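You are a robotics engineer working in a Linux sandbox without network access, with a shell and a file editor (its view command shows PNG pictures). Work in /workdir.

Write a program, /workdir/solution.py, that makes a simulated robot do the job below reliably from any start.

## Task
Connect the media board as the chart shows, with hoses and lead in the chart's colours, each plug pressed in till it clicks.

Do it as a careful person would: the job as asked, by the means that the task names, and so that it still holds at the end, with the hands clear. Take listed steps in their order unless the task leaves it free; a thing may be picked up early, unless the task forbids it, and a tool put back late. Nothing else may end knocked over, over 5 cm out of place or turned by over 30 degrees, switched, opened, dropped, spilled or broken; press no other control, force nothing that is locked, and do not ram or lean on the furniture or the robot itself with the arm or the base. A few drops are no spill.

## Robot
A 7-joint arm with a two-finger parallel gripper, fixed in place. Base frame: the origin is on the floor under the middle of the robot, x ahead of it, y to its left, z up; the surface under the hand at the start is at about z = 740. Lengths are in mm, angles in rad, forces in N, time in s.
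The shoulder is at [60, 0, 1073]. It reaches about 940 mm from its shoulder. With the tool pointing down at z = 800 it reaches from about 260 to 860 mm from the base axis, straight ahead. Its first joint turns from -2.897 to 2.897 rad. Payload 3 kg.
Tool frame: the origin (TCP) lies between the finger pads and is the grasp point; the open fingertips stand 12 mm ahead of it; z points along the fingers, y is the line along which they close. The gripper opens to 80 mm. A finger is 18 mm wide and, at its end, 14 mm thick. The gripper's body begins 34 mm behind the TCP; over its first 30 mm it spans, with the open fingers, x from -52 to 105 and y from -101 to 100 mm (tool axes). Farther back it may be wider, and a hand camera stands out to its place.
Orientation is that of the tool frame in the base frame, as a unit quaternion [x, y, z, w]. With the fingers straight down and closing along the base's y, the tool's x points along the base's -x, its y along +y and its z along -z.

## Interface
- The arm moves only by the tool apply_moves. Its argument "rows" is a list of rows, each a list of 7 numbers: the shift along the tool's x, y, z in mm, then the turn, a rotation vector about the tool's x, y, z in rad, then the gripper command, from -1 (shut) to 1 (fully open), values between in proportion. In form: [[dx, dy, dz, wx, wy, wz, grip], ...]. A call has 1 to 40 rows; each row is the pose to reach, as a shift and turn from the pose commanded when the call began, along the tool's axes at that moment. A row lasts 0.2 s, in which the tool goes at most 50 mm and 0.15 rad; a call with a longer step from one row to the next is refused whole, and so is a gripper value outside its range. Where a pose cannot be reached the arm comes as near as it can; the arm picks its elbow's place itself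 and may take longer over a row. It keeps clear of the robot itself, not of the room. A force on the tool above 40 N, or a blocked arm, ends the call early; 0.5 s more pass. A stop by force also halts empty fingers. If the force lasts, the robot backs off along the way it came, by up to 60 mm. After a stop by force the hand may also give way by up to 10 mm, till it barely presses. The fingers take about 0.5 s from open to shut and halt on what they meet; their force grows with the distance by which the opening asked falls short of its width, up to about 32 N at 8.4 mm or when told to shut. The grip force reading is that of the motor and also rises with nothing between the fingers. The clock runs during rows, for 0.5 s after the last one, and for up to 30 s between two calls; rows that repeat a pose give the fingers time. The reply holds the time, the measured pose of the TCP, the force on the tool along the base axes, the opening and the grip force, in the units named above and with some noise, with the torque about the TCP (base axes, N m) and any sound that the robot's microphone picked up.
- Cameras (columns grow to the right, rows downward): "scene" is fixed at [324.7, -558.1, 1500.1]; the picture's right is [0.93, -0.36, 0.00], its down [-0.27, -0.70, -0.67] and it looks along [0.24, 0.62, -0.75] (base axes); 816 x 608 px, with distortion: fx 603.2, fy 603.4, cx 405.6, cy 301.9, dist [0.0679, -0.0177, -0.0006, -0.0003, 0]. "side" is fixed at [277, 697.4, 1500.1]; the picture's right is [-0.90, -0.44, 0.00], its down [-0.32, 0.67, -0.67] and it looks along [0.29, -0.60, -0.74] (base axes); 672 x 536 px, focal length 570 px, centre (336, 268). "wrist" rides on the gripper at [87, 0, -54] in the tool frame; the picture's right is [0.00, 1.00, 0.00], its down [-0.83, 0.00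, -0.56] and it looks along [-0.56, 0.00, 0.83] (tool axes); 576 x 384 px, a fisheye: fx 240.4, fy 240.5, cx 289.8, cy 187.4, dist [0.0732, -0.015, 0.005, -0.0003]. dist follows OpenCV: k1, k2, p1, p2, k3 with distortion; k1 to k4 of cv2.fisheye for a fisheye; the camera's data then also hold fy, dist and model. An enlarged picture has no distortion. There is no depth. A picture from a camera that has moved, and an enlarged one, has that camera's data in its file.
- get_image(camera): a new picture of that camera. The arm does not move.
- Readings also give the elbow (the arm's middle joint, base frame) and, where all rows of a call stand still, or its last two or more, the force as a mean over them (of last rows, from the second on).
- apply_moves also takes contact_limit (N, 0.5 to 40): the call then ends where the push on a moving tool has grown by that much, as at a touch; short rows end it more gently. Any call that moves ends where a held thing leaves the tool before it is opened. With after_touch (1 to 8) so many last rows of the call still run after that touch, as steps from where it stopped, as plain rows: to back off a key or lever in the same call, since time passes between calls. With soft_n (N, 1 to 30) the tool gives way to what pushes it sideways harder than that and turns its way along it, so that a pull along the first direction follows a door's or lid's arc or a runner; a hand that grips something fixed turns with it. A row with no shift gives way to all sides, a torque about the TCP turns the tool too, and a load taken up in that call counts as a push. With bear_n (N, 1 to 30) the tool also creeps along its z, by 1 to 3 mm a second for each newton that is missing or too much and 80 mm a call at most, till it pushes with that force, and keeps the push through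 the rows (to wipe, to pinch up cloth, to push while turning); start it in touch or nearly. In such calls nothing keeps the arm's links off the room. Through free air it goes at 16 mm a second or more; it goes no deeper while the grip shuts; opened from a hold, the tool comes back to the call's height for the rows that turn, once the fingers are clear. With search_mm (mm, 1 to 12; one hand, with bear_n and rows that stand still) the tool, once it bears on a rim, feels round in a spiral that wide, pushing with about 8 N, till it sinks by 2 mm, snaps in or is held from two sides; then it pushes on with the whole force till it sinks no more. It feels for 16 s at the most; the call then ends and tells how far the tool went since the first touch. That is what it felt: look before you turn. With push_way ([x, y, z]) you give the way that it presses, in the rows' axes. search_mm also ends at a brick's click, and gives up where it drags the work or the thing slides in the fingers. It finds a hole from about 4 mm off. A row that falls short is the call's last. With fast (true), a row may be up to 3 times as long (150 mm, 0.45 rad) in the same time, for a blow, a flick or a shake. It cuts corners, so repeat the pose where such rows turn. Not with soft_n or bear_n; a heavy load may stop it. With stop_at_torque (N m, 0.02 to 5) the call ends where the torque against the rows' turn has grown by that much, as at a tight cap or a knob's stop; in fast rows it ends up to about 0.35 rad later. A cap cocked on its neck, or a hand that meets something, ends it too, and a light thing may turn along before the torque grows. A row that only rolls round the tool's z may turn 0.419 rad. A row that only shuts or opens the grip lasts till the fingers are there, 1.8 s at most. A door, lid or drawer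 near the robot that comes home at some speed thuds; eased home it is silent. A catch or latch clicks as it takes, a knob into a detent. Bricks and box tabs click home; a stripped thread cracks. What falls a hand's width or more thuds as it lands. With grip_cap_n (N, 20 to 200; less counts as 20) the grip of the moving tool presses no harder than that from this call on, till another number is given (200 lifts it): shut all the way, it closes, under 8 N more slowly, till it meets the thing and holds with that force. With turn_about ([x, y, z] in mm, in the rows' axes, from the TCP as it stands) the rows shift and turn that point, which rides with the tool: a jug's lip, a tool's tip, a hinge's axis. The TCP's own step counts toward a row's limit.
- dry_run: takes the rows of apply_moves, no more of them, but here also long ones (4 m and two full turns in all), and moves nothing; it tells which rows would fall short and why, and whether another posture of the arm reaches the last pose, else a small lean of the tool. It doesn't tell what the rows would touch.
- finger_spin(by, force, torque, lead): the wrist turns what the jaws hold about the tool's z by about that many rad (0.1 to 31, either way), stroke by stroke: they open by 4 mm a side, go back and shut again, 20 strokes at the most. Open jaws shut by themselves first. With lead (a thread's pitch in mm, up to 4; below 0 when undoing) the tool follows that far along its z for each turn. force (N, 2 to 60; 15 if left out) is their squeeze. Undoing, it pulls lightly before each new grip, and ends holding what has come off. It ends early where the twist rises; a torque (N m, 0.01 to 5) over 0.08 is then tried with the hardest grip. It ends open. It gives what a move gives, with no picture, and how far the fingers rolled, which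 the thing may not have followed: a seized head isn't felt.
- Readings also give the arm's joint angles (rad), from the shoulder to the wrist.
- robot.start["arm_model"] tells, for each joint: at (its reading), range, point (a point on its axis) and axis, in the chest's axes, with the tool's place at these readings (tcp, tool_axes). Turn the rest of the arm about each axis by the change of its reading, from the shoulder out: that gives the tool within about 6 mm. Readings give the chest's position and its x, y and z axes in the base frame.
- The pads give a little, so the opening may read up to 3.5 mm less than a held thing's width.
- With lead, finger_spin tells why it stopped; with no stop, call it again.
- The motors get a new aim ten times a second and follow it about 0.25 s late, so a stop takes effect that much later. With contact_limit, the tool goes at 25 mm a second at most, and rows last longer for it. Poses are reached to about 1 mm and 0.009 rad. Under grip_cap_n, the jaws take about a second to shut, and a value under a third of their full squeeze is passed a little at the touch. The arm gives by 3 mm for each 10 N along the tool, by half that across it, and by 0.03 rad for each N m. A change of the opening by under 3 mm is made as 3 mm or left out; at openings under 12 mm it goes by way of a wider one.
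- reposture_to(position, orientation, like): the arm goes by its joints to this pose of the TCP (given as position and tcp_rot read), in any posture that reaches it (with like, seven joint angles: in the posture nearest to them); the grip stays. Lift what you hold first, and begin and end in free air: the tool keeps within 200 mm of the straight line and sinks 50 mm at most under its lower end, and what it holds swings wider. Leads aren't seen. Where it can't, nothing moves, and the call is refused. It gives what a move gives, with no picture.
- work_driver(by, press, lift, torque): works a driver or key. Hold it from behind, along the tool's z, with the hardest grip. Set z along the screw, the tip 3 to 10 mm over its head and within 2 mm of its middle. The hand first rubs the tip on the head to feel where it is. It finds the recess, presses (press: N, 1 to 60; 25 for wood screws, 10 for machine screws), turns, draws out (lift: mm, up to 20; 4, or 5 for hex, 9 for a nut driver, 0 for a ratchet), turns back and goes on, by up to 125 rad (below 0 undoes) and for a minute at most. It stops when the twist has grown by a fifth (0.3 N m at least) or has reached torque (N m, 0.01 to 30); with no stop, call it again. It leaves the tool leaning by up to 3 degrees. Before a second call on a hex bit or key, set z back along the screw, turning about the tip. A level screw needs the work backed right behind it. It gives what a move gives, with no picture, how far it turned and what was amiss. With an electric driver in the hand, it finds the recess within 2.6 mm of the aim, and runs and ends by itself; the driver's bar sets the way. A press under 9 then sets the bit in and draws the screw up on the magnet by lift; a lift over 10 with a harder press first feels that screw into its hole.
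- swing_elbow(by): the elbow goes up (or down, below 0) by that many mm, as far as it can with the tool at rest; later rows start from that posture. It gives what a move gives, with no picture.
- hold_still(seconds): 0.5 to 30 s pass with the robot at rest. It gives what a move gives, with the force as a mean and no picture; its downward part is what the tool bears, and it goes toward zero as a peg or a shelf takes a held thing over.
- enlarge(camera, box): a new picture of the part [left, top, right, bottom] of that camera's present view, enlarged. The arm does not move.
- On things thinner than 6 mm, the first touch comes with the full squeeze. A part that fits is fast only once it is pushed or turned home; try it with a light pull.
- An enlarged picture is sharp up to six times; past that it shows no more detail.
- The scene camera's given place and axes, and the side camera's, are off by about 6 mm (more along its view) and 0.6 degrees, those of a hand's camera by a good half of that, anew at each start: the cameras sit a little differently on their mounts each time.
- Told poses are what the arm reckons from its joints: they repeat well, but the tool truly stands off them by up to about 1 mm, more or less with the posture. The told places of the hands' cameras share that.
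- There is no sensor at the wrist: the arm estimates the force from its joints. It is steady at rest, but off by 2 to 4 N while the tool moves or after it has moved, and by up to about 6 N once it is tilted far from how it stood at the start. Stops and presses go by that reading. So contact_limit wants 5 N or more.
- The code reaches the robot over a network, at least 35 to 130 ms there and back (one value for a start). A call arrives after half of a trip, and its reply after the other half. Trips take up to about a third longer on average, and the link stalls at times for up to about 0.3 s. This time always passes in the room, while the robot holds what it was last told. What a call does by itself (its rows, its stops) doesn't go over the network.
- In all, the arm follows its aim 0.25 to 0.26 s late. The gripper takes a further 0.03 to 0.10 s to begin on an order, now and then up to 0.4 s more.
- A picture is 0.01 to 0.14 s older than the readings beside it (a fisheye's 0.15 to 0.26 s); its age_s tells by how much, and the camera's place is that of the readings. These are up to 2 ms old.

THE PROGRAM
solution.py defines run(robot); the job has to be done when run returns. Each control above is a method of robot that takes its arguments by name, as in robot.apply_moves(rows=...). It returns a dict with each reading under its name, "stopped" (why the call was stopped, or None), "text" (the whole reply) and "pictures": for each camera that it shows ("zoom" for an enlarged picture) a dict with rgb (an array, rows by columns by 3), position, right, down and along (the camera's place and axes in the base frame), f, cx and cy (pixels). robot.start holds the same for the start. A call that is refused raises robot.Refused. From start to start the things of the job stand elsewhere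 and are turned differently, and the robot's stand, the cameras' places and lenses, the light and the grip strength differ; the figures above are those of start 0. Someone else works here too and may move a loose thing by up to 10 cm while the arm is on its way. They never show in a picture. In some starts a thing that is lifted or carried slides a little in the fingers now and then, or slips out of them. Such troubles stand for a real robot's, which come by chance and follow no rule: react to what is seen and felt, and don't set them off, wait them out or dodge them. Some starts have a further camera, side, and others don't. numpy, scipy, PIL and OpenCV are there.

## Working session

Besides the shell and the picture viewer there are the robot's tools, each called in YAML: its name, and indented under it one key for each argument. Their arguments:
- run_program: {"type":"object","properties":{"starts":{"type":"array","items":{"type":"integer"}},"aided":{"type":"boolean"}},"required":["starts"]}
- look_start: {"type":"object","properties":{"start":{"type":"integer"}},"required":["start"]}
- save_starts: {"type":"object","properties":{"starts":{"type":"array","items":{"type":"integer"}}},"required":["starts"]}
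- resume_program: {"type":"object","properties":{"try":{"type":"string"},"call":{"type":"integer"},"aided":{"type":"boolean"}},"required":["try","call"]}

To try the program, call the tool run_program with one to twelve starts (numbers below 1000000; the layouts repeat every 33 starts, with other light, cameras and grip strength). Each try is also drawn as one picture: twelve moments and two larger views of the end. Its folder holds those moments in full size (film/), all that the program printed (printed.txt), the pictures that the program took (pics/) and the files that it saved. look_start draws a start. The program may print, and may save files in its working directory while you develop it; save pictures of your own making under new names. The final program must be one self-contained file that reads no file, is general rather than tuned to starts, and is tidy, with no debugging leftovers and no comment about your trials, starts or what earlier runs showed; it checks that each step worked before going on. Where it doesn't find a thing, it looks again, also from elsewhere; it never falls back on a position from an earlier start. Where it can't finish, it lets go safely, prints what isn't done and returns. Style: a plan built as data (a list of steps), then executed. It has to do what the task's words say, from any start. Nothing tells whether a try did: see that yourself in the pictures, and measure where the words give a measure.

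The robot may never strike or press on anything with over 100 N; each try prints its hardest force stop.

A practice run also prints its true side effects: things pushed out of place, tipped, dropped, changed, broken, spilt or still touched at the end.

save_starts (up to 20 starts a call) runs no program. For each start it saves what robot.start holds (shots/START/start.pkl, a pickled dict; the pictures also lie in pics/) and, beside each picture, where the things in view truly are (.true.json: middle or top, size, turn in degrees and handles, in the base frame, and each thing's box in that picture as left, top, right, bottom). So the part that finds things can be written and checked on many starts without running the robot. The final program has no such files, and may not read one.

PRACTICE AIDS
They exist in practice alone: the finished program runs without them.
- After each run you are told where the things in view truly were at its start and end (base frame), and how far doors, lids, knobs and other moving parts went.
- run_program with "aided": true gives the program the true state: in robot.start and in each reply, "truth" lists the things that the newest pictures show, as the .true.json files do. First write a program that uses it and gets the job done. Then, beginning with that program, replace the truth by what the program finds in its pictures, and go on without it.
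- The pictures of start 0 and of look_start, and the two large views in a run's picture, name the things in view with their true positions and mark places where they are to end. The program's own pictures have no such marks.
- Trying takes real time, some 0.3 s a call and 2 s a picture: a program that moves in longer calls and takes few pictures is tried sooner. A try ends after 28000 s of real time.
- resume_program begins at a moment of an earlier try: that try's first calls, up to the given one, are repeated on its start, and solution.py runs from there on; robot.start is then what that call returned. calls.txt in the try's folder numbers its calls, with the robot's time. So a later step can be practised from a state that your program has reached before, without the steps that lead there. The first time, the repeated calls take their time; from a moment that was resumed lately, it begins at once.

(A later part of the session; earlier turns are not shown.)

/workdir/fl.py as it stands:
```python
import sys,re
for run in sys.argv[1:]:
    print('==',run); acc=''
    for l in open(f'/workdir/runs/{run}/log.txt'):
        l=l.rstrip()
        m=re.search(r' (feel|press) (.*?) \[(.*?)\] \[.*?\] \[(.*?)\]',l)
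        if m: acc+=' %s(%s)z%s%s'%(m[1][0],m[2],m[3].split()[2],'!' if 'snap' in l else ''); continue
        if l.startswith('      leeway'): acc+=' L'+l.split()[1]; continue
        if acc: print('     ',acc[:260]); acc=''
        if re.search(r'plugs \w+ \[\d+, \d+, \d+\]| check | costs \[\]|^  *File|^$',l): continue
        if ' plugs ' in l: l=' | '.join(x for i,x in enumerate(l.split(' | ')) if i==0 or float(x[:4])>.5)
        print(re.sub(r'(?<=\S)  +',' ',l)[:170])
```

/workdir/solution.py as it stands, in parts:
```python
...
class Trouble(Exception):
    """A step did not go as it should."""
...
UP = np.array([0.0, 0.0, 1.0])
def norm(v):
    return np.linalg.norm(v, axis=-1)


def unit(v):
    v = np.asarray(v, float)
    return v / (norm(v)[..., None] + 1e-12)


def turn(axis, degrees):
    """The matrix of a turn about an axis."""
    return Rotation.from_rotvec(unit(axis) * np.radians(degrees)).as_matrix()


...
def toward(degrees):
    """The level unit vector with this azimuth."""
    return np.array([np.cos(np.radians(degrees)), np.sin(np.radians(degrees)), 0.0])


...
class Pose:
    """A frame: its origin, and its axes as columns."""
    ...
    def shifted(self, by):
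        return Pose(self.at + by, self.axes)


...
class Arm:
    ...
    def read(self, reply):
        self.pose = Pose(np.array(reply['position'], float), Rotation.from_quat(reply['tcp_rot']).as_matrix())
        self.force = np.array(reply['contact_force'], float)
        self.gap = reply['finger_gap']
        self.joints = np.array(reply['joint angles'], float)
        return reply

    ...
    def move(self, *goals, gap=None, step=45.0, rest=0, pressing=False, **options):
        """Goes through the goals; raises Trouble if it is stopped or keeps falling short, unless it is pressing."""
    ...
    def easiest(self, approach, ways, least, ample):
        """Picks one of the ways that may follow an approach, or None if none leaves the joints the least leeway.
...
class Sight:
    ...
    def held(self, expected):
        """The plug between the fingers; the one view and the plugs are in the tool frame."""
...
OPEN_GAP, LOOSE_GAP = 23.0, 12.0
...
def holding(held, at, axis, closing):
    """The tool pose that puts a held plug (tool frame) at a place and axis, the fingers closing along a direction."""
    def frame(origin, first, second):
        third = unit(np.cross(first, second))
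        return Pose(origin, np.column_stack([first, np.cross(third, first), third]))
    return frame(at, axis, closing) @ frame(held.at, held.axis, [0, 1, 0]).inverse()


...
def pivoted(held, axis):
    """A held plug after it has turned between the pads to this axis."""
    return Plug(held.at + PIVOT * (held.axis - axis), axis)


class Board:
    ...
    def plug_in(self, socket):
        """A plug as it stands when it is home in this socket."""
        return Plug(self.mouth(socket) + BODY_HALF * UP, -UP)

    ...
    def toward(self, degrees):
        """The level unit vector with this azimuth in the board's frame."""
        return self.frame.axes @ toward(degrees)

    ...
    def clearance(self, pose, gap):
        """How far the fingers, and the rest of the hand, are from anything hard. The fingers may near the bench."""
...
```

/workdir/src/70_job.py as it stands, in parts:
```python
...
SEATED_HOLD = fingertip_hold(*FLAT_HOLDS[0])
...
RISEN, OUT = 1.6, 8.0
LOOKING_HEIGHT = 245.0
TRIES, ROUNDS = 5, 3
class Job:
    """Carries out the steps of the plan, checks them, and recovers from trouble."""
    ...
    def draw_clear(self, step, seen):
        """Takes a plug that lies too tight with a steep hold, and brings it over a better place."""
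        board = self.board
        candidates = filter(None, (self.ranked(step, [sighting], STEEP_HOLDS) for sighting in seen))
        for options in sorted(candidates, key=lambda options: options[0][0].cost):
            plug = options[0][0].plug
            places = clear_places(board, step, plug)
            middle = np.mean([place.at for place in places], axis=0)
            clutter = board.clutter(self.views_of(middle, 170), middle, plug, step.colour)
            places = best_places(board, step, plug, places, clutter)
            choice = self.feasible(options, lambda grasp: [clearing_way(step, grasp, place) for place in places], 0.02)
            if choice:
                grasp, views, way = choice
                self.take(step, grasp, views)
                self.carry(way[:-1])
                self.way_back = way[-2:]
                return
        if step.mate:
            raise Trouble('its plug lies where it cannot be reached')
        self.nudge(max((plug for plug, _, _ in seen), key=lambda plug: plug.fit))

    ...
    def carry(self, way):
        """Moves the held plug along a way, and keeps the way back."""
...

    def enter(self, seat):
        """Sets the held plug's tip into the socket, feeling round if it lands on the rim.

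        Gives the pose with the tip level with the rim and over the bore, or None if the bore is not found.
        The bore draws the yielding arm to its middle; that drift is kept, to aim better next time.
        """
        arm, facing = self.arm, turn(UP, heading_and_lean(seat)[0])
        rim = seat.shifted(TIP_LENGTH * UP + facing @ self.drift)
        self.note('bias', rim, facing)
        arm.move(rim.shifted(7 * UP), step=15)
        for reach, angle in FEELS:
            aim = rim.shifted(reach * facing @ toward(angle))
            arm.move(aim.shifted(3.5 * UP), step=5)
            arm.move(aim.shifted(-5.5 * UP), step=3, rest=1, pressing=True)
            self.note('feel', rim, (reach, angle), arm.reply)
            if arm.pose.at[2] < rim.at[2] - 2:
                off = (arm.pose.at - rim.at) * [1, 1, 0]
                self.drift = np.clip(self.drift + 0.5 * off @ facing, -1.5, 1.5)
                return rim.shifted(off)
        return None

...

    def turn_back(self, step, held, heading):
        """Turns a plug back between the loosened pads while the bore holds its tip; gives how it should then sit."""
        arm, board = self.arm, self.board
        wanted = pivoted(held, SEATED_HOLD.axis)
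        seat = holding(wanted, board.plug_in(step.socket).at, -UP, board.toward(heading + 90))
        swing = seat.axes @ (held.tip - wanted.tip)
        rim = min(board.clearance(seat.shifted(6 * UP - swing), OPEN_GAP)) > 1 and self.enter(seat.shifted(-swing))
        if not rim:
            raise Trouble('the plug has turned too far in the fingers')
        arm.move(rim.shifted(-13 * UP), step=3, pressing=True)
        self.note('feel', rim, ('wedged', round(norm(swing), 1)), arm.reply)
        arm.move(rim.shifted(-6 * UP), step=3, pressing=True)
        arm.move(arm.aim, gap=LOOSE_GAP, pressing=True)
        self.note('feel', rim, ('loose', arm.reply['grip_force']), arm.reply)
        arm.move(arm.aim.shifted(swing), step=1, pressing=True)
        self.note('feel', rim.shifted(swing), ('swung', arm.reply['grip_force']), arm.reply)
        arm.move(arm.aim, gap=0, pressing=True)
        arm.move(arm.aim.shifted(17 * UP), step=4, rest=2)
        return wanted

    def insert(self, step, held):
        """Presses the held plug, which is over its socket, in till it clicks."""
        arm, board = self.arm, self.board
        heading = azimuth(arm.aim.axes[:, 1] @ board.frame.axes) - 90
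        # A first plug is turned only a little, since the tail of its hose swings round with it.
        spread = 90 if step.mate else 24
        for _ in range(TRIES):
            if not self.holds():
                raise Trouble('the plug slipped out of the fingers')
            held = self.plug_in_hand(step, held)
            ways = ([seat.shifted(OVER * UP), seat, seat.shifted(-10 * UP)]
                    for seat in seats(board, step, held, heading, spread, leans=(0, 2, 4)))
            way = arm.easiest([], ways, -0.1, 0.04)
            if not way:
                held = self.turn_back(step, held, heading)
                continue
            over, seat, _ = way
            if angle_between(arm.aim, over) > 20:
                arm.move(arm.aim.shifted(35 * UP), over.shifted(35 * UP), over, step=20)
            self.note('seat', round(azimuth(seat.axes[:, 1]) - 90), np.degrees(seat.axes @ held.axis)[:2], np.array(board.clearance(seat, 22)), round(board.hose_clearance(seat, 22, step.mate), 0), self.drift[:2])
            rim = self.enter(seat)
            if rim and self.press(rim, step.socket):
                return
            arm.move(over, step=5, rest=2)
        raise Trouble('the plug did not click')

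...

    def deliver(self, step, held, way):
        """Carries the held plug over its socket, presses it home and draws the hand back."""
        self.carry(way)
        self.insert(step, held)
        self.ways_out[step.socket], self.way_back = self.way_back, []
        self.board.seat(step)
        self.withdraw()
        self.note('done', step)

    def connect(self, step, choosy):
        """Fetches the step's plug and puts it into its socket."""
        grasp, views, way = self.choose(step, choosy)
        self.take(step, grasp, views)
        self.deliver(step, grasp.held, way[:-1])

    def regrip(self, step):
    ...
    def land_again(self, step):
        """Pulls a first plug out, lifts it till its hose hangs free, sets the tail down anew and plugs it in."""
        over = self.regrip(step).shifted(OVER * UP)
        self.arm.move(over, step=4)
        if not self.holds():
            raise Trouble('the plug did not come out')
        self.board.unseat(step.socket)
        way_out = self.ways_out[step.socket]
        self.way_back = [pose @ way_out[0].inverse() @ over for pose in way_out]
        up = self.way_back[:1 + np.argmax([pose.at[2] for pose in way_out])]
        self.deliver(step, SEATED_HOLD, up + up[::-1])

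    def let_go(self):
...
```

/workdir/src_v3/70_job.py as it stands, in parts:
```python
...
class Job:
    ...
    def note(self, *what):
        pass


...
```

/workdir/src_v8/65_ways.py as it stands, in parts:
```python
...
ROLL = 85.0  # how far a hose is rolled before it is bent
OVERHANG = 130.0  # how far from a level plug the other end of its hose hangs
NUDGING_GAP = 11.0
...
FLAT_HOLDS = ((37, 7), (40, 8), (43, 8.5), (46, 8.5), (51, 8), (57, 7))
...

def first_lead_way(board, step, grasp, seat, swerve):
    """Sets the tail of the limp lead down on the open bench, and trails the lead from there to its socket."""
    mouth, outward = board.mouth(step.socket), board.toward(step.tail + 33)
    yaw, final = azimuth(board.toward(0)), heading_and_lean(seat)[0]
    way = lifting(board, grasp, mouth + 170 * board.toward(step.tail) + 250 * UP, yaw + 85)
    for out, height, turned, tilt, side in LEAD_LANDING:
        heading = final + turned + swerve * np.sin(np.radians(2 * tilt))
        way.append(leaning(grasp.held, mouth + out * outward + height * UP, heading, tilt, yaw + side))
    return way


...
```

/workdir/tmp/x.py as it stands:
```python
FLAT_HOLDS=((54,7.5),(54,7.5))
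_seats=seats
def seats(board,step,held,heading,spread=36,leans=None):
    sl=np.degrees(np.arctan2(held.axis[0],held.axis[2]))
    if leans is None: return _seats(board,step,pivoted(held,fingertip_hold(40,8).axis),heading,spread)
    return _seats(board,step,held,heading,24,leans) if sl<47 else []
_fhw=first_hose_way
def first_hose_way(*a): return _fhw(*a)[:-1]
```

```bash
cd /workdir && python3 - <<'E'
def sub(p,a,b):
    s=open(p).read(); assert s.count(a)==1,(p,a); open(p,'w').write(s.replace(a,b))
J='src/70_job.py'
sub(J,"def enter(self, seat):\n        \"\"\"Sets the held plug's tip into the socket,","def enter(self, seat, depth=2.0):\n        \"\"\"Sets the held plug's tip at least so deep into the socket,")
sub(J,"rim.at[2] - 2:","rim.at[2] - depth:")
s=open(J).read(); a=s.index("    def turn_back("); b=s.index("    def insert(")
s=s[:a]+'''    def turn_back(self, step, held, heading):
        """Turns a plug back between the loosened pads while the bore holds its tip; gives how it should then sit."""
        arm, board = self.arm, self.board
        wanted = pivoted(held, SEATED_HOLD.axis)
        seat = holding(wanted, board.plug_in(step.socket).at, -UP, board.toward(heading + 90))
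        swing = seat.axes @ (held.tip - wanted.tip)
        seat = seat.shifted(-swing)
        rim = self.enter(seat, depth=0.9) if min(board.clearance(seat.shifted(6 * UP), OPEN_GAP)) > 1 else None
        if not rim:
            raise Trouble('the plug has turned too far in the fingers')
        arm.move(rim.shifted(-5 * UP), gap=LOOSE_GAP, rest=4, pressing=True)
        self.note('feel', rim, ('loose', arm.reply['grip_force']), arm.reply)
        arm.move(rim.shifted(swing + PLAY * unit(swing) - 8 * UP), step=1, pressing=True)
        self.note('feel', rim.shifted(swing), ('swung', round(norm(swing), 1)), arm.reply)
        arm.move(arm.aim, gap=0, pressing=True)
        arm.move(arm.pose, arm.pose.shifted(14 * UP), step=4, rest=2)
        return wanted

'''+s[b:]
open(J,'w').write(s)
sub(J,"LOOKING_HEIGHT =","PLAY = 2.5  # how far the hand goes sideways before a tip in the bore turns its plug\nLOOKING_HEIGHT =")
E
sed -i 's/FLAT_HOLDS=.*/FLAT_HOLDS=((52,7.5),(52,7.5))/' tmp/x.py
./b.sh UPTO=4 MAXTR=3 SIDE=False HEAR=0; cat tmp/x.py >> solution.py
```

```text
(no output)
```

run_program:
  starts: [114,324680,63333]
  aided: false

```text
start 114: the program ran to its end; ended at 240 s after 177 calls; force stops 0; side effects: none; picture: runs/053_start114/film.png
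truly, at the start (base frame, mm): blue hose middle [561.0, -143.0, 744.0]; blue hose plug middle [565.0, 7.0, 747.0], turned 178.0 degrees; blue hose plug middle [558.0, -292.0, 747.0], turned 177.0 degrees; blue hose middle [660.0, 343.0, 744.0]; blue hose plug middle [648.0, 492.0, 747.0], turned -176.0 degrees; blue hose plug middle [672.0, 194.0, 747.0], turned -177.0 degrees; red hose middle [560.0, 309.0, 744.0]; red hose plug middle [560.0, 459.0, 747.0], turned -178.0 degrees; red hose plug middle [560.0, 160.0, 747.0], turned -179.0 degrees; red hose middle [640.0, -77.0, 744.0]; red hose plug middle [643.0, 73.0, 747.0], turned -179.0 degrees; red hose plug middle [637.0, -226.0, 747.0], turned -180.0 degrees; yellow hose middle [611.0, 304.0, 744.0]; yellow hose plug middle [595.0, 453.0, 747.0], turned -173.0 degrees; yellow hose plug middle [626.0, 155.0, 747.0], turned -174.0 degrees; yellow hose middle [608.0, -83.0, 744.0]
truly, at the end (base frame, mm): blue hose middle [561.0, -143.0, 744.0]; blue hose plug middle [565.0, 7.0, 747.0], turned 178.0 degrees; blue hose plug middle [558.0, -292.0, 747.0], turned 177.0 degrees; blue hose middle [848.0, 256.0, 879.0]; blue hose plug middle [848.0, 188.0, 803.0], turned 52.0 degrees; blue hose plug middle [848.0, 318.0, 803.0], turned -149.0 degrees; red hose middle [801.0, 243.0, 875.0]; red hose plug middle [795.0, 162.0, 803.0], turned 66.0 degrees; red hose plug middle [807.0, 318.0, 803.0], turned -141.0 degrees; red hose middle [640.0, -77.0, 744.0]; red hose plug middle [643.0, 73.0, 747.0], turned -179.0 degrees; red hose plug middle [637.0, -226.0, 747.0], turned -180.0 degrees; yellow hose middle [611.0, 304.0, 744.0]; yellow hose plug middle [595.0, 453.0, 747.0], turned -174.0 degrees; yellow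 hose plug middle [626.0, 155.0, 747.0], turned -175.0 degrees; yellow hose middle [608.0, -83.0, 744.0]
All plugs have clicked and are home.

start 324680: the program ran to its end; ended at 223 s after 162 calls; force stops 0; side effects: none; picture: runs/053_start324680/film.png
truly, at the start (base frame, mm): blue hose middle [495.0, -108.0, 744.0]; blue hose plug middle [497.0, 42.0, 747.0], turned 178.0 degrees; blue hose plug middle [492.0, -257.0, 747.0], turned 177.0 degrees; blue hose middle [590.0, 283.0, 744.0]; blue hose plug middle [602.0, 432.0, 747.0], turned 174.0 degrees; blue hose plug middle [578.0, 134.0, 747.0], turned 174.0 degrees; red hose middle [485.0, 274.0, 744.0]; red hose plug middle [488.0, 423.0, 747.0], turned -179.0 degrees; red hose plug middle [481.0, 124.0, 747.0], turned 180.0 degrees; red hose middle [587.0, -109.0, 744.0]; red hose plug middle [593.0, 41.0, 747.0], turned -180.0 degrees; red hose plug middle [581.0, -258.0, 747.0], turned 179.0 degrees; yellow hose middle [548.0, 315.0, 744.0]; yellow hose plug middle [558.0, 464.0, 747.0], turned 177.0 degrees; yellow hose plug middle [538.0, 166.0, 747.0], turned 176.0 degrees; yellow hose middle [530.0, -138.0, 744.0]
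truly, at the end (base frame, mm): blue hose middle [495.0, -108.0, 744.0]; blue hose plug middle [497.0, 42.0, 747.0], turned 178.0 degrees; blue hose plug middle [492.0, -257.0, 747.0], turned 177.0 degrees; blue hose middle [798.0, 206.0, 879.0]; blue hose plug middle [798.0, 138.0, 803.0], turned 53.0 degrees; blue hose plug middle [798.0, 268.0, 803.0], turned -150.0 degrees; red hose middle [750.0, 193.0, 875.0]; red hose plug middle [745.0, 112.0, 803.0], turned 67.0 degrees; red hose plug middle [757.0, 268.0, 803.0], turned -139.0 degrees; red hose middle [587.0, -109.0, 744.0]; red hose plug middle [593.0, 41.0, 747.0], turned -180.0 degrees; red hose plug middle [581.0, -258.0, 747.0], turned 179.0 degrees; yellow hose middle [548.0, 315.0, 744.0]; yellow hose plug middle [558.0, 464.0, 747.0], turned 177.0 degrees; yellow hose plug middle [538.0, 166.0, 747.0], turned 176.0 degrees; yellow hose middle [530.0, -138.0, 744.0]
All plugs have clicked and are home.

start 63333: the program ran to its end; ended at 490 s after 305 calls; force stops 0; side effects: none; picture: runs/053_start63333/film.png
truly, at the start (base frame, mm): blue hose middle [441.0, -24.0, 744.0]; blue hose plug middle [430.0, 125.0, 747.0], turned -177.0 degrees; blue hose plug middle [451.0, -173.0, 747.0], turned -178.0 degrees; blue hose middle [525.0, 321.0, 744.0]; blue hose plug middle [527.0, 471.0, 747.0], turned 179.0 degrees; blue hose plug middle [524.0, 172.0, 747.0], turned 178.0 degrees; red hose middle [430.0, 339.0, 744.0]; red hose plug middle [421.0, 488.0, 747.0], turned -175.0 degrees; red hose plug middle [438.0, 190.0, 747.0], turned -176.0 degrees; red hose middle [525.0, -47.0, 744.0]; red hose plug middle [526.0, 103.0, 747.0], turned -178.0 degrees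; red hose plug middle [525.0, -196.0, 747.0], turned -179.0 degrees; yellow hose middle [470.0, 320.0, 744.0]; yellow hose plug middle [462.0, 469.0, 747.0], turned -176.0 degrees; yellow hose plug middle [478.0, 170.0, 747.0], turned -177.0 degrees; yellow hose middle [477.0, -44.0, 744.0]
truly, at the end (base frame, mm): blue hose middle [441.0, -24.0, 744.0]; blue hose plug middle [430.0, 125.0, 747.0], turned -177.0 degrees; blue hose plug middle [451.0, -173.0, 747.0], turned -178.0 degrees; blue hose middle [749.0, 257.0, 879.0]; blue hose plug middle [748.0, 188.0, 803.0], turned 53.0 degrees; blue hose plug middle [748.0, 318.0, 803.0], turned -151.0 degrees; red hose middle [482.0, 356.0, 747.0]; red hose plug middle [420.0, 486.0, 748.0], turned 1.0 degrees; red hose plug middle [568.0, 234.0, 748.0], turned -146.0 degrees; red hose middle [698.0, 244.0, 874.0]; red hose plug middle [707.0, 318.0, 803.0], turned 41.0 degrees; red hose plug middle [695.0, 162.0, 803.0], turned -113.0 degrees; yellow hose middle [470.0, 320.0, 744.0]; yellow hose plug middle [462.0, 469.0, 747.0], turned 174.0 degrees; yellow hose plug middle [478.0, 170.0, 747.0], turned -177.0 degrees; yellow hose middle [477.0, -44.0, 744.0]
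switch out: the plug did not click.
switch out: the plug did not click.
All plugs have clicked and are home.
```

```bash
cd /workdir && python3 fl.py 053_start114 053_start324680 053_start63333 | grep -vE "plugs|down err|^ +L[0-9. L-]*$|costs|near|seat " | sed -E 's/ gap ([0-9.]+) \[.*/ gap \1/' | cut -c1-200
```

```text
== 053_start114
 22.0 board [796.1 140.2 739.9] [-1.2 0.8 -2.3]
 53.7 held v10 fit 0.56 tip along -0.1 n -0.5 y 1.0 pitch -0.7 gap 13.7
       f(0 0)z-0.9 f(2 0)z0.5 f(2 60)z-0.5 f(2 120)z-1.4 f(loose 11.5)z-1.6 f(swung 8.1)z-4.5
 70.9 held v11 fit 0.60 tip along -1.1 n 0.2 y -0.3 pitch -1.2 gap 13.7
       f(0 0)z-2.5 p(18 0 0)z-8.5 p(22 0 0)z-12.5!
 81.5 DONE filter in wall 126 call 57
 99.0 held v15 fit 0.60 tip along -0.4 n 0.3 y 0.6 pitch 2.3 gap 13.7
       f(0 0)z-0.3 f(2 0)z0.5 f(2 60)z1.3 f(2 120)z1.1 f(2 180)z-1.8 f(loose 10.7)z-1.9 f(swung 6.5)z-3.8
118.8 held v16 fit 0.63 tip along -0.8 n 0.1 y 0.4 pitch -1.1 gap 13.7
       f(0 0)z-2.4 p(18 0 0)z-8.1 p(22 0 0)z-12.3!
128.7 DONE supply cold wall 215 call 96
159.4 held v20 fit 0.49 tip along -0.5 n -2.4 y 0.5 pitch -5.2 gap 13.7
       f(0 0)z-0.8 f(2 0)z0.8 f(2 60)z-1.2 f(loose 10.6)z-1.2 f(swung 10.3)z-4.4
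175.7 held v21 fit 0.55 tip along -1.7 n 0.3 y -0.0 pitch -0.1 gap 13.7
       f(0 0)z-2.4 p(18 0 0)z-8.1 p(22 0 0)z-12.3!
185.2 DONE switch out wall 312 call 132
202.5 held v25 fit 0.55 tip along -1.4 n -0.0 y 0.6 pitch 1.4 gap 13.7
       f(0 0)z-1.5 f(loose 10.5)z-1.5 f(swung 7.0)z-3.9
213.7 held v26 fit 0.59 tip along -1.0 n -0.2 y -0.0 pitch -1.6 gap 14.1
       f(0 0)z-3.1 p(18 0 0)z-8. p(22 0 0)z-12.6!
223.5 DONE supply warm wall 380 call 163
== 053_start324680
 22.4 board [746.2 90.2 740.5] [ 2.2 -2.5 0.5]
 55.1 held v10 fit 0.54 tip along -1.4 n 1.0 y -0.6 pitch 0.1 gap 13.8
       f(0 0)z-1.5 f(loose 10.9)z-1.2 f(swung 7.6)z-4.5
 66.2 held v11 fit 0.55 tip along -0.9 n 0.4 y -0.2 pitch -0.0 gap 13.8
       f(0 0)z-3.2 p(18 0 0)z-12.9!
 74.6 DONE filter in wall 109 call 51
 92.6 held v15 fit 0.55 tip along -0.3 n 1.6 y -0.2 pitch 0.8 gap 14.0
       f(0 0)z-1.8 f(loose 10.7)z-2.1 f(swung 7.3)z-4.1
102.5 held v16 fit 0.55 tip along -0.7 n 0.4 y -0.2 pitch -0.2 gap 13.8
       f(0 0)z-3.3 p(18 0 0)z-8.6 p(22 0 0)z-12.5!
112.5 DONE supply cold wall 173 call 82
144.3 held v20 fit 0.56 tip along -0.3 n -0.1 y -0.7 pitch -0.1 gap 13.8
       f(0 0)z-0.8 f(2 0)z0.3 f(2 60)z-1. f(loose 10.6)z-1.3 f(swung 7.7)z-3.7
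159.2 held v21 fit 0.60 tip along -0.9 n -0.9 y 0.0 pitch -3.0 gap 13.8
       f(0 0)z-3.2 p(18 0 0)z-12.6!
167.5 DONE switch out wall 273 call 117
182.8 held v25 fit 0.49 tip along 0.8 n 3.5 y 0.4 pitch 0.9 gap 14.0
       f(0 0)z-1.4 f(loose 10.5)z-2. f(swung 7.3)z-4.8
193.6 held v26 fit 0.53 tip along -0.8 n 0.7 y 0.2 pitch -1.5 gap 14.0
       f(0 0)z-2.9 p(18 0 0)z-8.7 p(22 0 0)z-13.6!
203.8 DONE supply warm wall 335 call 147
== 053_start63333
 23.2 board [695.4 139.8 740.3] [-1.4 -1.6 1.7]
 57.7 held v10 fit 0.54 tip along 0.1 n -0.1 y 0.1 pitch -0.3 gap 13.8
       f(0 0)z-1.3 f(loose 16.1)z-2. f(swung 7.9)z-4.5
 69.0 held v11 fit 0.61 tip along -0.8 n 0.1 y 0.3 pitch -1.7 gap 13.8
       f(0 0)z-2.8 p(18 0 0)z-8.5 p(22 0 0)z-12.9!
 79.5 DONE filter in wall 119 call 52
 95.7 held v15 fit 0.58 tip along -0.3 n 1.7 y -0.1 pitch 2.0 gap 14.0
       f(0 0)z-2.3 f(loose 17.3)z-2.3 f(swung 6.7)z-5.
107.2 held v16 fit 0.59 tip along -0.7 n -0.3 y -0.3 pitch -0.5 gap 13.8
       f(0 0)z-2.1 p(18 0 0)z-8.3 p(22 0 0)z-9.1 p(23 -2 0)z-13.7!
118.6 DONE supply cold wall 188 call 83
152.2 held v20 fit 0.50 tip along -0.9 n 0.8 y -0.0 pitch 0.1 gap 13.8
       f(0 0)z-1.6 f(loose 13.5)z-1.7 f(swung 7.7)z-4.3
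163.4 held v21 fit 0.56 tip along -0.9 n 0.8 y 0.0 pitch -0.3 gap 13.8
       L-0.30 L-0.39 L-0.28 L-0.59 L-0.30 f(0 0)z-3. f(loose 13.5)z-2.6 f(swung 0.2)z-6.
173.9 held v22 fit 0.56 tip along -0.2 n 1.2 y -0.1 pitch 2.3 gap 13.8
       L-0.32 L-0.40 L-0.30 L-0.56 L-0.32 f(0 0)z-2.6 f(loose 13.8)z-2.7 f(swung 1.2)z-6.2
184.4 held v23 fit 0.56 tip along -0.2 n -1.5 y 0.7 pitch -2.4 gap 14.0
       L-0.29 L-0.39 L-0.27 L-0.63 L-0.29 f(0 0)z-3.4 f(loose 16.4)z-3. f(swung 1.2)z-6.2
194.9 held v24 fit 0.57 tip along -0.3 n 1.2 y 0.2 pitch 1.8 gap 13.8
       L-0.32 L-0.40 L-0.30 L-0.56 L-0.31 f(0 0)z-3.3 f(loose 15.6)z-3.2 f(swung 0.9)z-6.
205.9 TROUBLE switch out the plug did not click 14.0
   !! 224.2 apply_moves stopped in row 4: the force on the tool changed by as much as was asked; the commanded pose now lies on the row's line, as far along as the tool g
224.2 NOTE lower err [ 0.2 -0.7 3.8] [1.7 0.8 0.9] [-0.05, 0.2, 0.07]
   !! 225.7 apply_moves stopped in row 3: the force on the tool changed by as much as was asked; the commanded pose now lies on the row's line, as far along as the tool g
   !! 250.5 apply_moves stopped in row 3: the force on the tool changed by as much as was asked; the commanded pose now lies on the row's line, as far along as the tool g
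269.6 held v30 fit 0.50 tip along -0.3 n 0.4 y -0.2 pitch -0.2 gap 14.0
       f(0 0)z-1.1 f(loose 16.1)z-1.6 f(swung 7.8)z-4.5
281.0 held v31 fit 0.55 tip along -1.0 n 0.8 y -0.1 pitch 0.1 gap 13.8
       L-0.29 L-0.36 L-0.27 L-0.51 L-0.30 f(0 0)z-2.9 f(loose 16.2)z-3. f(swung 0.0)z-5.6
292.0 held v32 fit 0.56 tip along -0.2 n -2.9 y 0.6 pitch -5.6 gap 13.8
       L-0.25 L-0.34 L-0.23 L-0.53 L-0.27 f(0 0)z-3. f(loose 14.0)z-2.8 f(swung 2.9)z-6.4
303.1 held v33 fit 0.57 tip along -0.4 n 0.9 y 0.0 pitch 1.2 gap 13.8
       L-0.30 L-0.37 L-0.28 L-0.50 L-0.31 f(0 0)z-3.1 f(loose 13.2)z-3.2 f(swung 0.6)z-6.1
314.1 held v34 fit 0.57 tip along -0.0 n -1.4 y 0.1 pitch -2.8 gap 13.8
       L-0.27 L-0.35 L-0.25 L-0.53 L-0.28 f(0 0)z-2.9 f(loose 13.7)z-2.5 f(swung 1.4)z-4.1
324.7 TROUBLE switch out the plug did not click 13.8
396.0 held v42 fit 0.50 tip along -2.0 n 0.6 y 0.1 pitch -1.6 gap 13.8
       f(0 0)z-1.6 f(loose 14.1)z-1.7 f(swung 8.5)z-4.8
408.1 held v43 fit 0.56 tip along -1.0 n 0.2 y -0.2 pitch -0.9 gap 13.8
       f(0 0)z-3. p(18 0 0)z-12.9!
417.4 DONE switch out wall 682 call 252
   !! 433.0 apply_moves stopped in row 3: the force on the tool changed by as much as was asked; the commanded pose now lies on the row's line, as far along as the tool g
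438.1 held v47 fit 0.55 tip along 0.8 n -0.1 y 1.0 pitch -0.1 gap 14.0
       f(0 0)z-0.4 f(2 0)z0.7 f(2 60)z0.7 f(2 120)z-0.5 f(2 180)z-1.9 f(loose 13.9)z-1.9 f(swung 7.8)z-3.7
459.8 held v48 fit 0.56 tip along -0.6 n -0.7 y 0.2 pitch -3.6 gap 13.8
       f(0 0)z-3.5 p(18 0 0)z-13.!
469.5 DONE supply warm wall 774 call 290
```

```bash
cd /workdir && python3 - <<'E'
def sub(p,a,b):
    s=open(p).read(); assert s.count(a)==1,(p,a); open(p,'w').write(s.replace(a,b))
J='src/70_job.py'
sub(J,"""            way = arm.easiest([], ways, -0.1, 0.04)
""","""            turned = norm(held.axis - SEATED_HOLD.axis) > 0.1
            way = arm.easiest([], ways, -0.1 if turned else -np.inf, 0.04)
""")
sub(J,"""    def deliver(self, step, held, way):
        \"\"\"Carries the held plug over its socket, presses it home and draws the hand back.\"\"\"
        self.carry(way)
""","""    def deliver(self, step, held):
        \"\"\"Presses the held plug, which is over its socket, home and draws the hand back.\"\"\"
""")
sub(J,"""        self.deliver(step, grasp.held, way[:-1])
""","""        self.carry(way[:-1])
        if not step.mate and step.colour != 'black':
            self.way_back = laying_bent(self.board, grasp, self.way_back)
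        self.deliver(step, grasp.held)
""")
sub(J,"""        self.deliver(step, SEATED_HOLD, up + up[::-1])
""","""        self.carry(up + up[::-1])
        self.deliver(step, SEATED_HOLD)
""")
sub('src/65_ways.py','''def first_lead_way(''','''def laying_bent(board, grasp, way_back):
    """The way back for a hose that has been bent. Where its tail would swing to the bench's edge, it is turned in."""
    if (grasp.plug.axis @ board.frame.axes)[1] > 0:
        return way_back
    for angle in (SET, SET / 2):
        ends = [Pose(pose.at, turn(UP, -angle * part) @ pose.axes) for pose, part in zip(way_back[-4:], (0.5, 1, 1, 1))]
        if all(board.clearance(pose, OPEN_GAP)[1] > 3 for pose in ends):
            return way_back[:-4] + ends
    return way_back


def first_lead_way(''')
sub('src/65_ways.py',"OVERHANG =","SET = 36.0  # how far to its left a hose that has been bent then tends to lie\nOVERHANG =")
E
cat > tmp/y.py <<'E'
_ins=Job.insert; _F=set()
def ins(s,step,held):
    if not step.mate and step.socket not in _F and step.colour!='black':
        _F.add(step.socket); raise Trouble('test')
    return _ins(s,step,held)
Job.insert=ins
_gr=grasps
def grasps(board,step,plug,clutter,holds=FLAT_HOLDS):
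    G=_gr(board,step,plug,clutter,holds)
    if not step.mate and step.socket not in _F and plug.axis[1]>0:
        for g in G: g.cost+=45
    return G
_lg=Job.let_go
def lg(s):
    n=len(s.way_back); _lg(s)
    if n>10: cv2.imwrite('laid%d.png'%_TR[0],s.robot.get_image(camera='scene')['pictures']['scene']['rgb'][...,::-1])
Job.let_go=lg
E
./b.sh UPTO=8 MAXTR=9 SIDE=False HEAR=0; cat tmp/y.py >> solution.py
```

```text
(no output)
```

run_program:
  starts: [155320,324680,63333,537820]
  aided: false

```text
start 155320: the program ran to its end; ended at 517 s after 343 calls; force stops 0; side effects: mb red2 a on the floor; mb red2 b on the floor; picture: runs/054_start155320/film.png
truly, at the start (base frame, mm): blue hose middle [506.0, -111.0, 744.0]; blue hose plug middle [509.0, 38.0, 747.0], turned 178.0 degrees; blue hose plug middle [502.0, -261.0, 747.0], turned 177.0 degrees; blue hose middle [652.0, 279.0, 744.0]; blue hose plug middle [668.0, 428.0, 747.0], turned 173.0 degrees; blue hose plug middle [635.0, 131.0, 747.0], turned 172.0 degrees; red hose middle [489.0, 295.0, 744.0]; red hose plug middle [478.0, 444.0, 747.0], turned -174.0 degrees; red hose plug middle [499.0, 146.0, 747.0], turned -175.0 degrees; red hose middle [612.0, -176.0, 744.0]; red hose plug middle [601.0, -27.0, 747.0], turned -174.0 degrees; red hose plug middle [623.0, -325.0, 747.0], turned -175.0 degrees; yellow hose middle [566.0, 206.0, 744.0]; yellow hose plug middle [555.0, 356.0, 747.0], turned -175.0 degrees; yellow hose plug middle [577.0, 57.0, 747.0], turned -176.0 degrees; yellow hose middle [571.0, -169.0, 744.0]
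truly, at the end (base frame, mm): blue hose middle [797.0, 207.0, 879.0]; blue hose plug middle [798.0, 138.0, 803.0], turned 53.0 degrees; blue hose plug middle [798.0, 268.0, 803.0], turned -152.0 degrees; blue hose middle [545.0, 224.0, 744.0]; blue hose plug middle [537.0, 372.0, 747.0], turned -174.0 degrees; blue hose plug middle [508.0, 89.0, 748.0], turned -45.0 degrees; red hose middle [270.0, 208.0, 4.0]; red hose plug middle [402.0, 139.0, 7.0], turned 58.0 degrees; red hose plug middle [153.0, 291.0, 8.0], turned -151.0 degrees; red hose middle [752.0, 194.0, 874.0]; red hose plug middle [757.0, 268.0, 803.0], turned 41.0 degrees; red hose plug middle [745.0, 113.0, 803.0], turned -115.0 degrees; yellow hose middle [668.0, 222.0, 828.0]; yellow hose plug middle [692.0, 138.0, 802.0], turned 29.0 degrees; yellow hose plug middle [652.0, 335.0, 752.0], turned 176.0 degrees; yellow hose middle [571.0, -169.0, 744.0]
filter in: its plug had to be moved clear first.
filter in: test.
switch out: test.
valve in: test.
supply gas: its plug lies where it cannot be reached.
supply gas: its plug lies where it cannot be reached.
supply gas: its plug lies where it cannot be reached.
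supply gas: its plug lies where it cannot be reached.
supply gas: its plug lies where it cannot be reached.

start 324680: the program ran to its end; ended at 524 s after 351 calls; force stops 0; side effects: mb red2 a on the floor; mb red2 b on the floor; picture: runs/054_start324680/film.png
truly, at the start (base frame, mm): blue hose middle [495.0, -108.0, 744.0]; blue hose plug middle [497.0, 42.0, 747.0], turned 178.0 degrees; blue hose plug middle [492.0, -257.0, 747.0], turned 177.0 degrees; blue hose middle [590.0, 283.0, 744.0]; blue hose plug middle [602.0, 432.0, 747.0], turned 174.0 degrees; blue hose plug middle [578.0, 134.0, 747.0], turned 174.0 degrees; red hose middle [485.0, 274.0, 744.0]; red hose plug middle [488.0, 423.0, 747.0], turned -179.0 degrees; red hose plug middle [481.0, 124.0, 747.0], turned 180.0 degrees; red hose middle [587.0, -109.0, 744.0]; red hose plug middle [593.0, 41.0, 747.0], turned -180.0 degrees; red hose plug middle [581.0, -258.0, 747.0], turned 179.0 degrees; yellow hose middle [548.0, 315.0, 744.0]; yellow hose plug middle [558.0, 464.0, 747.0], turned 177.0 degrees; yellow hose plug middle [538.0, 166.0, 747.0], turned 176.0 degrees; yellow hose middle [530.0, -138.0, 744.0]
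truly, at the end (base frame, mm): blue hose middle [800.0, 207.0, 879.0]; blue hose plug middle [798.0, 138.0, 803.0], turned 53.0 degrees; blue hose plug middle [798.0, 268.0, 803.0], turned -154.0 degrees; blue hose middle [580.0, 291.0, 744.0]; blue hose plug middle [539.0, 435.0, 747.0], turned -163.0 degrees; blue hose plug middle [588.0, 149.0, 748.0], turned -23.0 degrees; red hose middle [318.0, 118.0, 4.0]; red hose plug middle [457.0, 66.0, 7.0], turned 68.0 degrees; red hose plug middle [196.0, 193.0, 7.0], turned -149.0 degrees; red hose middle [752.0, 192.0, 875.0]; red hose plug middle [745.0, 112.0, 803.0], turned 67.0 degrees; red hose plug middle [757.0, 268.0, 803.0], turned -139.0 degrees; yellow hose middle [684.0, 206.0, 878.0]; yellow hose plug middle [692.0, 138.0, 803.0], turned 45.0 degrees; yellow hose plug middle [687.0, 268.0, 803.0], turned -106.0 degrees; yellow hose middle [530.0, -138.0, 744.0]
filter in: test.
switch out: test.
valve in: test.
All plugs have clicked and are home.

start 63333: the program ran to its end; ended at 513 s after 316 calls; force stops 0; side effects: mb red2 a on the floor; mb red2 b on the floor; mb yellow4 a on the floor; mb yellow4 b on the floor; picture: runs/054_start63333/film.png
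truly, at the start (base frame, mm): blue hose middle [441.0, -24.0, 744.0]; blue hose plug middle [430.0, 125.0, 747.0], turned -177.0 degrees; blue hose plug middle [451.0, -173.0, 747.0], turned -178.0 degrees; blue hose middle [525.0, 321.0, 744.0]; blue hose plug middle [527.0, 471.0, 747.0], turned 179.0 degrees; blue hose plug middle [524.0, 172.0, 747.0], turned 178.0 degrees; red hose middle [430.0, 339.0, 744.0]; red hose plug middle [421.0, 488.0, 747.0], turned -175.0 degrees; red hose plug middle [438.0, 190.0, 747.0], turned -176.0 degrees; red hose middle [525.0, -47.0, 744.0]; red hose plug middle [526.0, 103.0, 747.0], turned -178.0 degrees; red hose plug middle [525.0, -196.0, 747.0], turned -179.0 degrees; yellow hose middle [470.0, 320.0, 744.0]; yellow hose plug middle [462.0, 469.0, 747.0], turned -176.0 degrees; yellow hose plug middle [478.0, 170.0, 747.0], turned -177.0 degrees; yellow hose middle [477.0, -44.0, 744.0]
truly, at the end (base frame, mm): blue hose middle [749.0, 257.0, 879.0]; blue hose plug middle [748.0, 188.0, 803.0], turned 50.0 degrees; blue hose plug middle [748.0, 318.0, 803.0], turned -149.0 degrees; blue hose middle [509.0, 303.0, 744.0]; blue hose plug middle [461.0, 444.0, 747.0], turned -163.0 degrees; blue hose plug middle [522.0, 162.0, 747.0], turned -22.0 degrees; red hose middle [267.0, 219.0, 4.0]; red hose plug middle [414.0, 236.0, 7.0], turned 101.0 degrees; red hose plug middle [131.0, 252.0, 8.0], turned -134.0 degrees; red hose middle [701.0, 243.0, 875.0]; red hose plug middle [695.0, 162.0, 803.0], turned 67.0 degrees; red hose plug middle [707.0, 318.0, 803.0], turned -140.0 degrees; yellow hose middle [268.0, 256.0, 8.0]; yellow hose plug middle [336.0, 123.0, 8.0], turned 42.0 degrees; yellow hose plug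 middle [230.0, 393.0, 8.0], turned 170.0 degrees; yellow hose middle [641.0, 254.0, 880.0]
filter in: test.
switch out: test.
valve in: test.
All plugs have clicked and are home.

start 537820: the program ran to its end; ended at 520 s after 331 calls; force stops 0; side effects: mb red2 a on the floor; mb red2 b on the floor; mb yellow4 a on the floor; mb yellow4 b on the floor; picture: runs/054_start537820/film.png
truly, at the start (base frame, mm): blue hose middle [389.0, -99.0, 744.0]; blue hose plug middle [380.0, 50.0, 747.0], turned -177.0 degrees; blue hose plug middle [398.0, -248.0, 747.0], turned -178.0 degrees; blue hose middle [539.0, 360.0, 744.0]; blue hose plug middle [591.0, 500.0, 747.0], turned 159.0 degrees; blue hose plug middle [488.0, 220.0, 747.0], turned 158.0 degrees; red hose middle [395.0, 354.0, 744.0]; red hose plug middle [391.0, 503.0, 747.0], turned -177.0 degrees; red hose plug middle [398.0, 204.0, 747.0], turned -178.0 degrees; red hose middle [489.0, -30.0, 744.0]; red hose plug middle [496.0, 119.0, 747.0], turned 179.0 degrees; red hose plug middle [482.0, -180.0, 747.0], turned 178.0 degrees; yellow hose middle [447.0, 360.0, 744.0]; yellow hose plug middle [447.0, 509.0, 747.0], turned -179.0 degrees; yellow hose plug middle [448.0, 210.0, 747.0], turned -180.0 degrees; yellow hose middle [425.0, -72.0, 744.0]
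truly, at the end (base frame, mm): blue hose middle [698.0, 255.0, 879.0]; blue hose plug middle [698.0, 318.0, 803.0], turned 30.0 degrees; blue hose plug middle [698.0, 188.0, 803.0], turned -127.0 degrees; blue hose middle [479.0, 363.0, 745.0]; blue hose plug middle [445.0, 508.0, 748.0], turned -166.0 degrees; blue hose plug middle [487.0, 219.0, 748.0], turned -20.0 degrees; red hose middle [216.0, 307.0, 4.0]; red hose plug middle [304.0, 187.0, 9.0], turned 128.0 degrees; red hose plug middle [113.0, 406.0, 9.0], turned 160.0 degrees; red hose middle [652.0, 242.0, 875.0]; red hose plug middle [657.0, 318.0, 803.0], turned 26.0 degrees; red hose plug middle [645.0, 162.0, 803.0], turned -109.0 degrees; yellow hose middle [198.0, 285.0, 8.0]; yellow hose plug middle [321.0, 204.0, 8.0], turned 71.0 degrees; yellow hose plug middle [133.0, 401.0, 19.0], turned -173.0 degrees; yellow hose middle [591.0, 255.0, 879.0]
filter in: test.
switch out: test.
valve in: test.
All plugs have clicked and are home.
```

```bash
cd /workdir && for s in 155320 324680 63333 537820; do echo == $s; grep -E "near|TROUBLE|thud|NOTE|Error" runs/054_start$s/log.txt | grep -B1 -A1 -E "TROUBLE|thud|NOTE way|Error" | grep -v '^--' | cut -c1-90; done; python3 - <<'E'
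import glob,cv2,numpy as np
ims=[]
for f in sorted(glob.glob('/workdir/runs/054_*/laid*.png')):
    im=cv2.imread(f); h,w=im.shape[:2]; im=cv2.resize(im[int(h*.12):int(h*.8),int(w*.2):int(w*.85)],(440,340)); cv2.putText(im,f.split('start')[1],(4,16),0,.5,(0,255,0),2); ims.append(im)
while len(ims)%3: ims.append(ims[0]*0)
cv2.imwrite('/workdir/tmp/a.png',np.vstack([np.hstack(ims[i:i+3]) for i in range(0,len(ims),3)]))
E
```

```text
== 155320
 49.1 near 0.68 71 79 65
 56.0 TROUBLE filter in its plug had to be moved clear first 13.8
 79.5 near 0.67 8 74 40
 97.2 TROUBLE filter in test 14.1
129.4 near 0.69 22 -91 40
202.2 near 0.65 8 93 40
219.5 TROUBLE switch out test 14.1
   !! 239.9 apply_moves None ['heard: thud, thud, thud, thud']
258.1 near 0.7 40 97 51
409.7 near 0.68 37 92 51
427.1 TROUBLE valve in test 13.8
454.0 near 0.68 29 -59 43
488.1 TROUBLE supply gas its plug lies where it cannot be reached 80.0
494.9 TROUBLE supply gas its plug lies where it cannot be reached 80.0
501.8 TROUBLE supply gas its plug lies where it cannot be reached 80.0
508.5 TROUBLE supply gas its plug lies where it cannot be reached 80.0
515.4 TROUBLE supply gas its plug lies where it cannot be reached 80.0
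    self.note('TROUBLE', step.socket, trouble, self.arm.gap)
    if _TR[0]>=MAXTR: raise RuntimeError('enough')
RuntimeError: enough
== 324680
 42.3 near 0.63 54 87 40
 59.8 TROUBLE filter in test 14.0
 91.5 near 0.69 28 -88 43
162.9 near 0.62 8 93 40
180.0 TROUBLE switch out test 14.0
   !! 199.9 apply_moves None ['heard: thud, thud']
211.1 near 0.7 42 -90 40
363.0 near 0.64 8 87 40
379.5 TROUBLE valve in test 14.0
405.4 near 0.67 11 -65 40
== 63333
 38.8 near 0.64 15 86 43
 56.9 TROUBLE filter in test 14.0
 89.7 near 0.7 28 -83 43
167.7 near 0.68 8 95 40
185.3 TROUBLE switch out test 13.8
   !! 205.6 apply_moves None ['heard: thud, thud, thud']
217.5 near 0.71 26 -89 40
382.8 near 0.66 8 94 40
400.0 TROUBLE valve in test 14.0
   !! 420.0 apply_moves None ['heard: thud, thud']
432.7 near 0.72 22 -86 40
== 537820
 36.7 near 0.58 31 68 43
 54.1 TROUBLE filter in test 13.8
 92.9 near 0.64 18 94 40
176.8 near 0.66 8 92 40
194.1 TROUBLE switch out test 13.8
207.9  NOTE lower err [-0.  -0.3  7.9] [-2.6  1.9 -0.4] [-0.12, -0.22, 0.26]
   !! 211.0 apply_moves None ['heard: thud']
   !! 213.7 apply_moves None ['heard: thud']
235.5 near 0.68 24 87 43
385.7 near 0.67 8 94 40
403.1 TROUBLE valve in test 13.8
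   !! 423.0 apply_moves None ['heard: thud, thud']
440.2 near 0.73 22 -85 40
```

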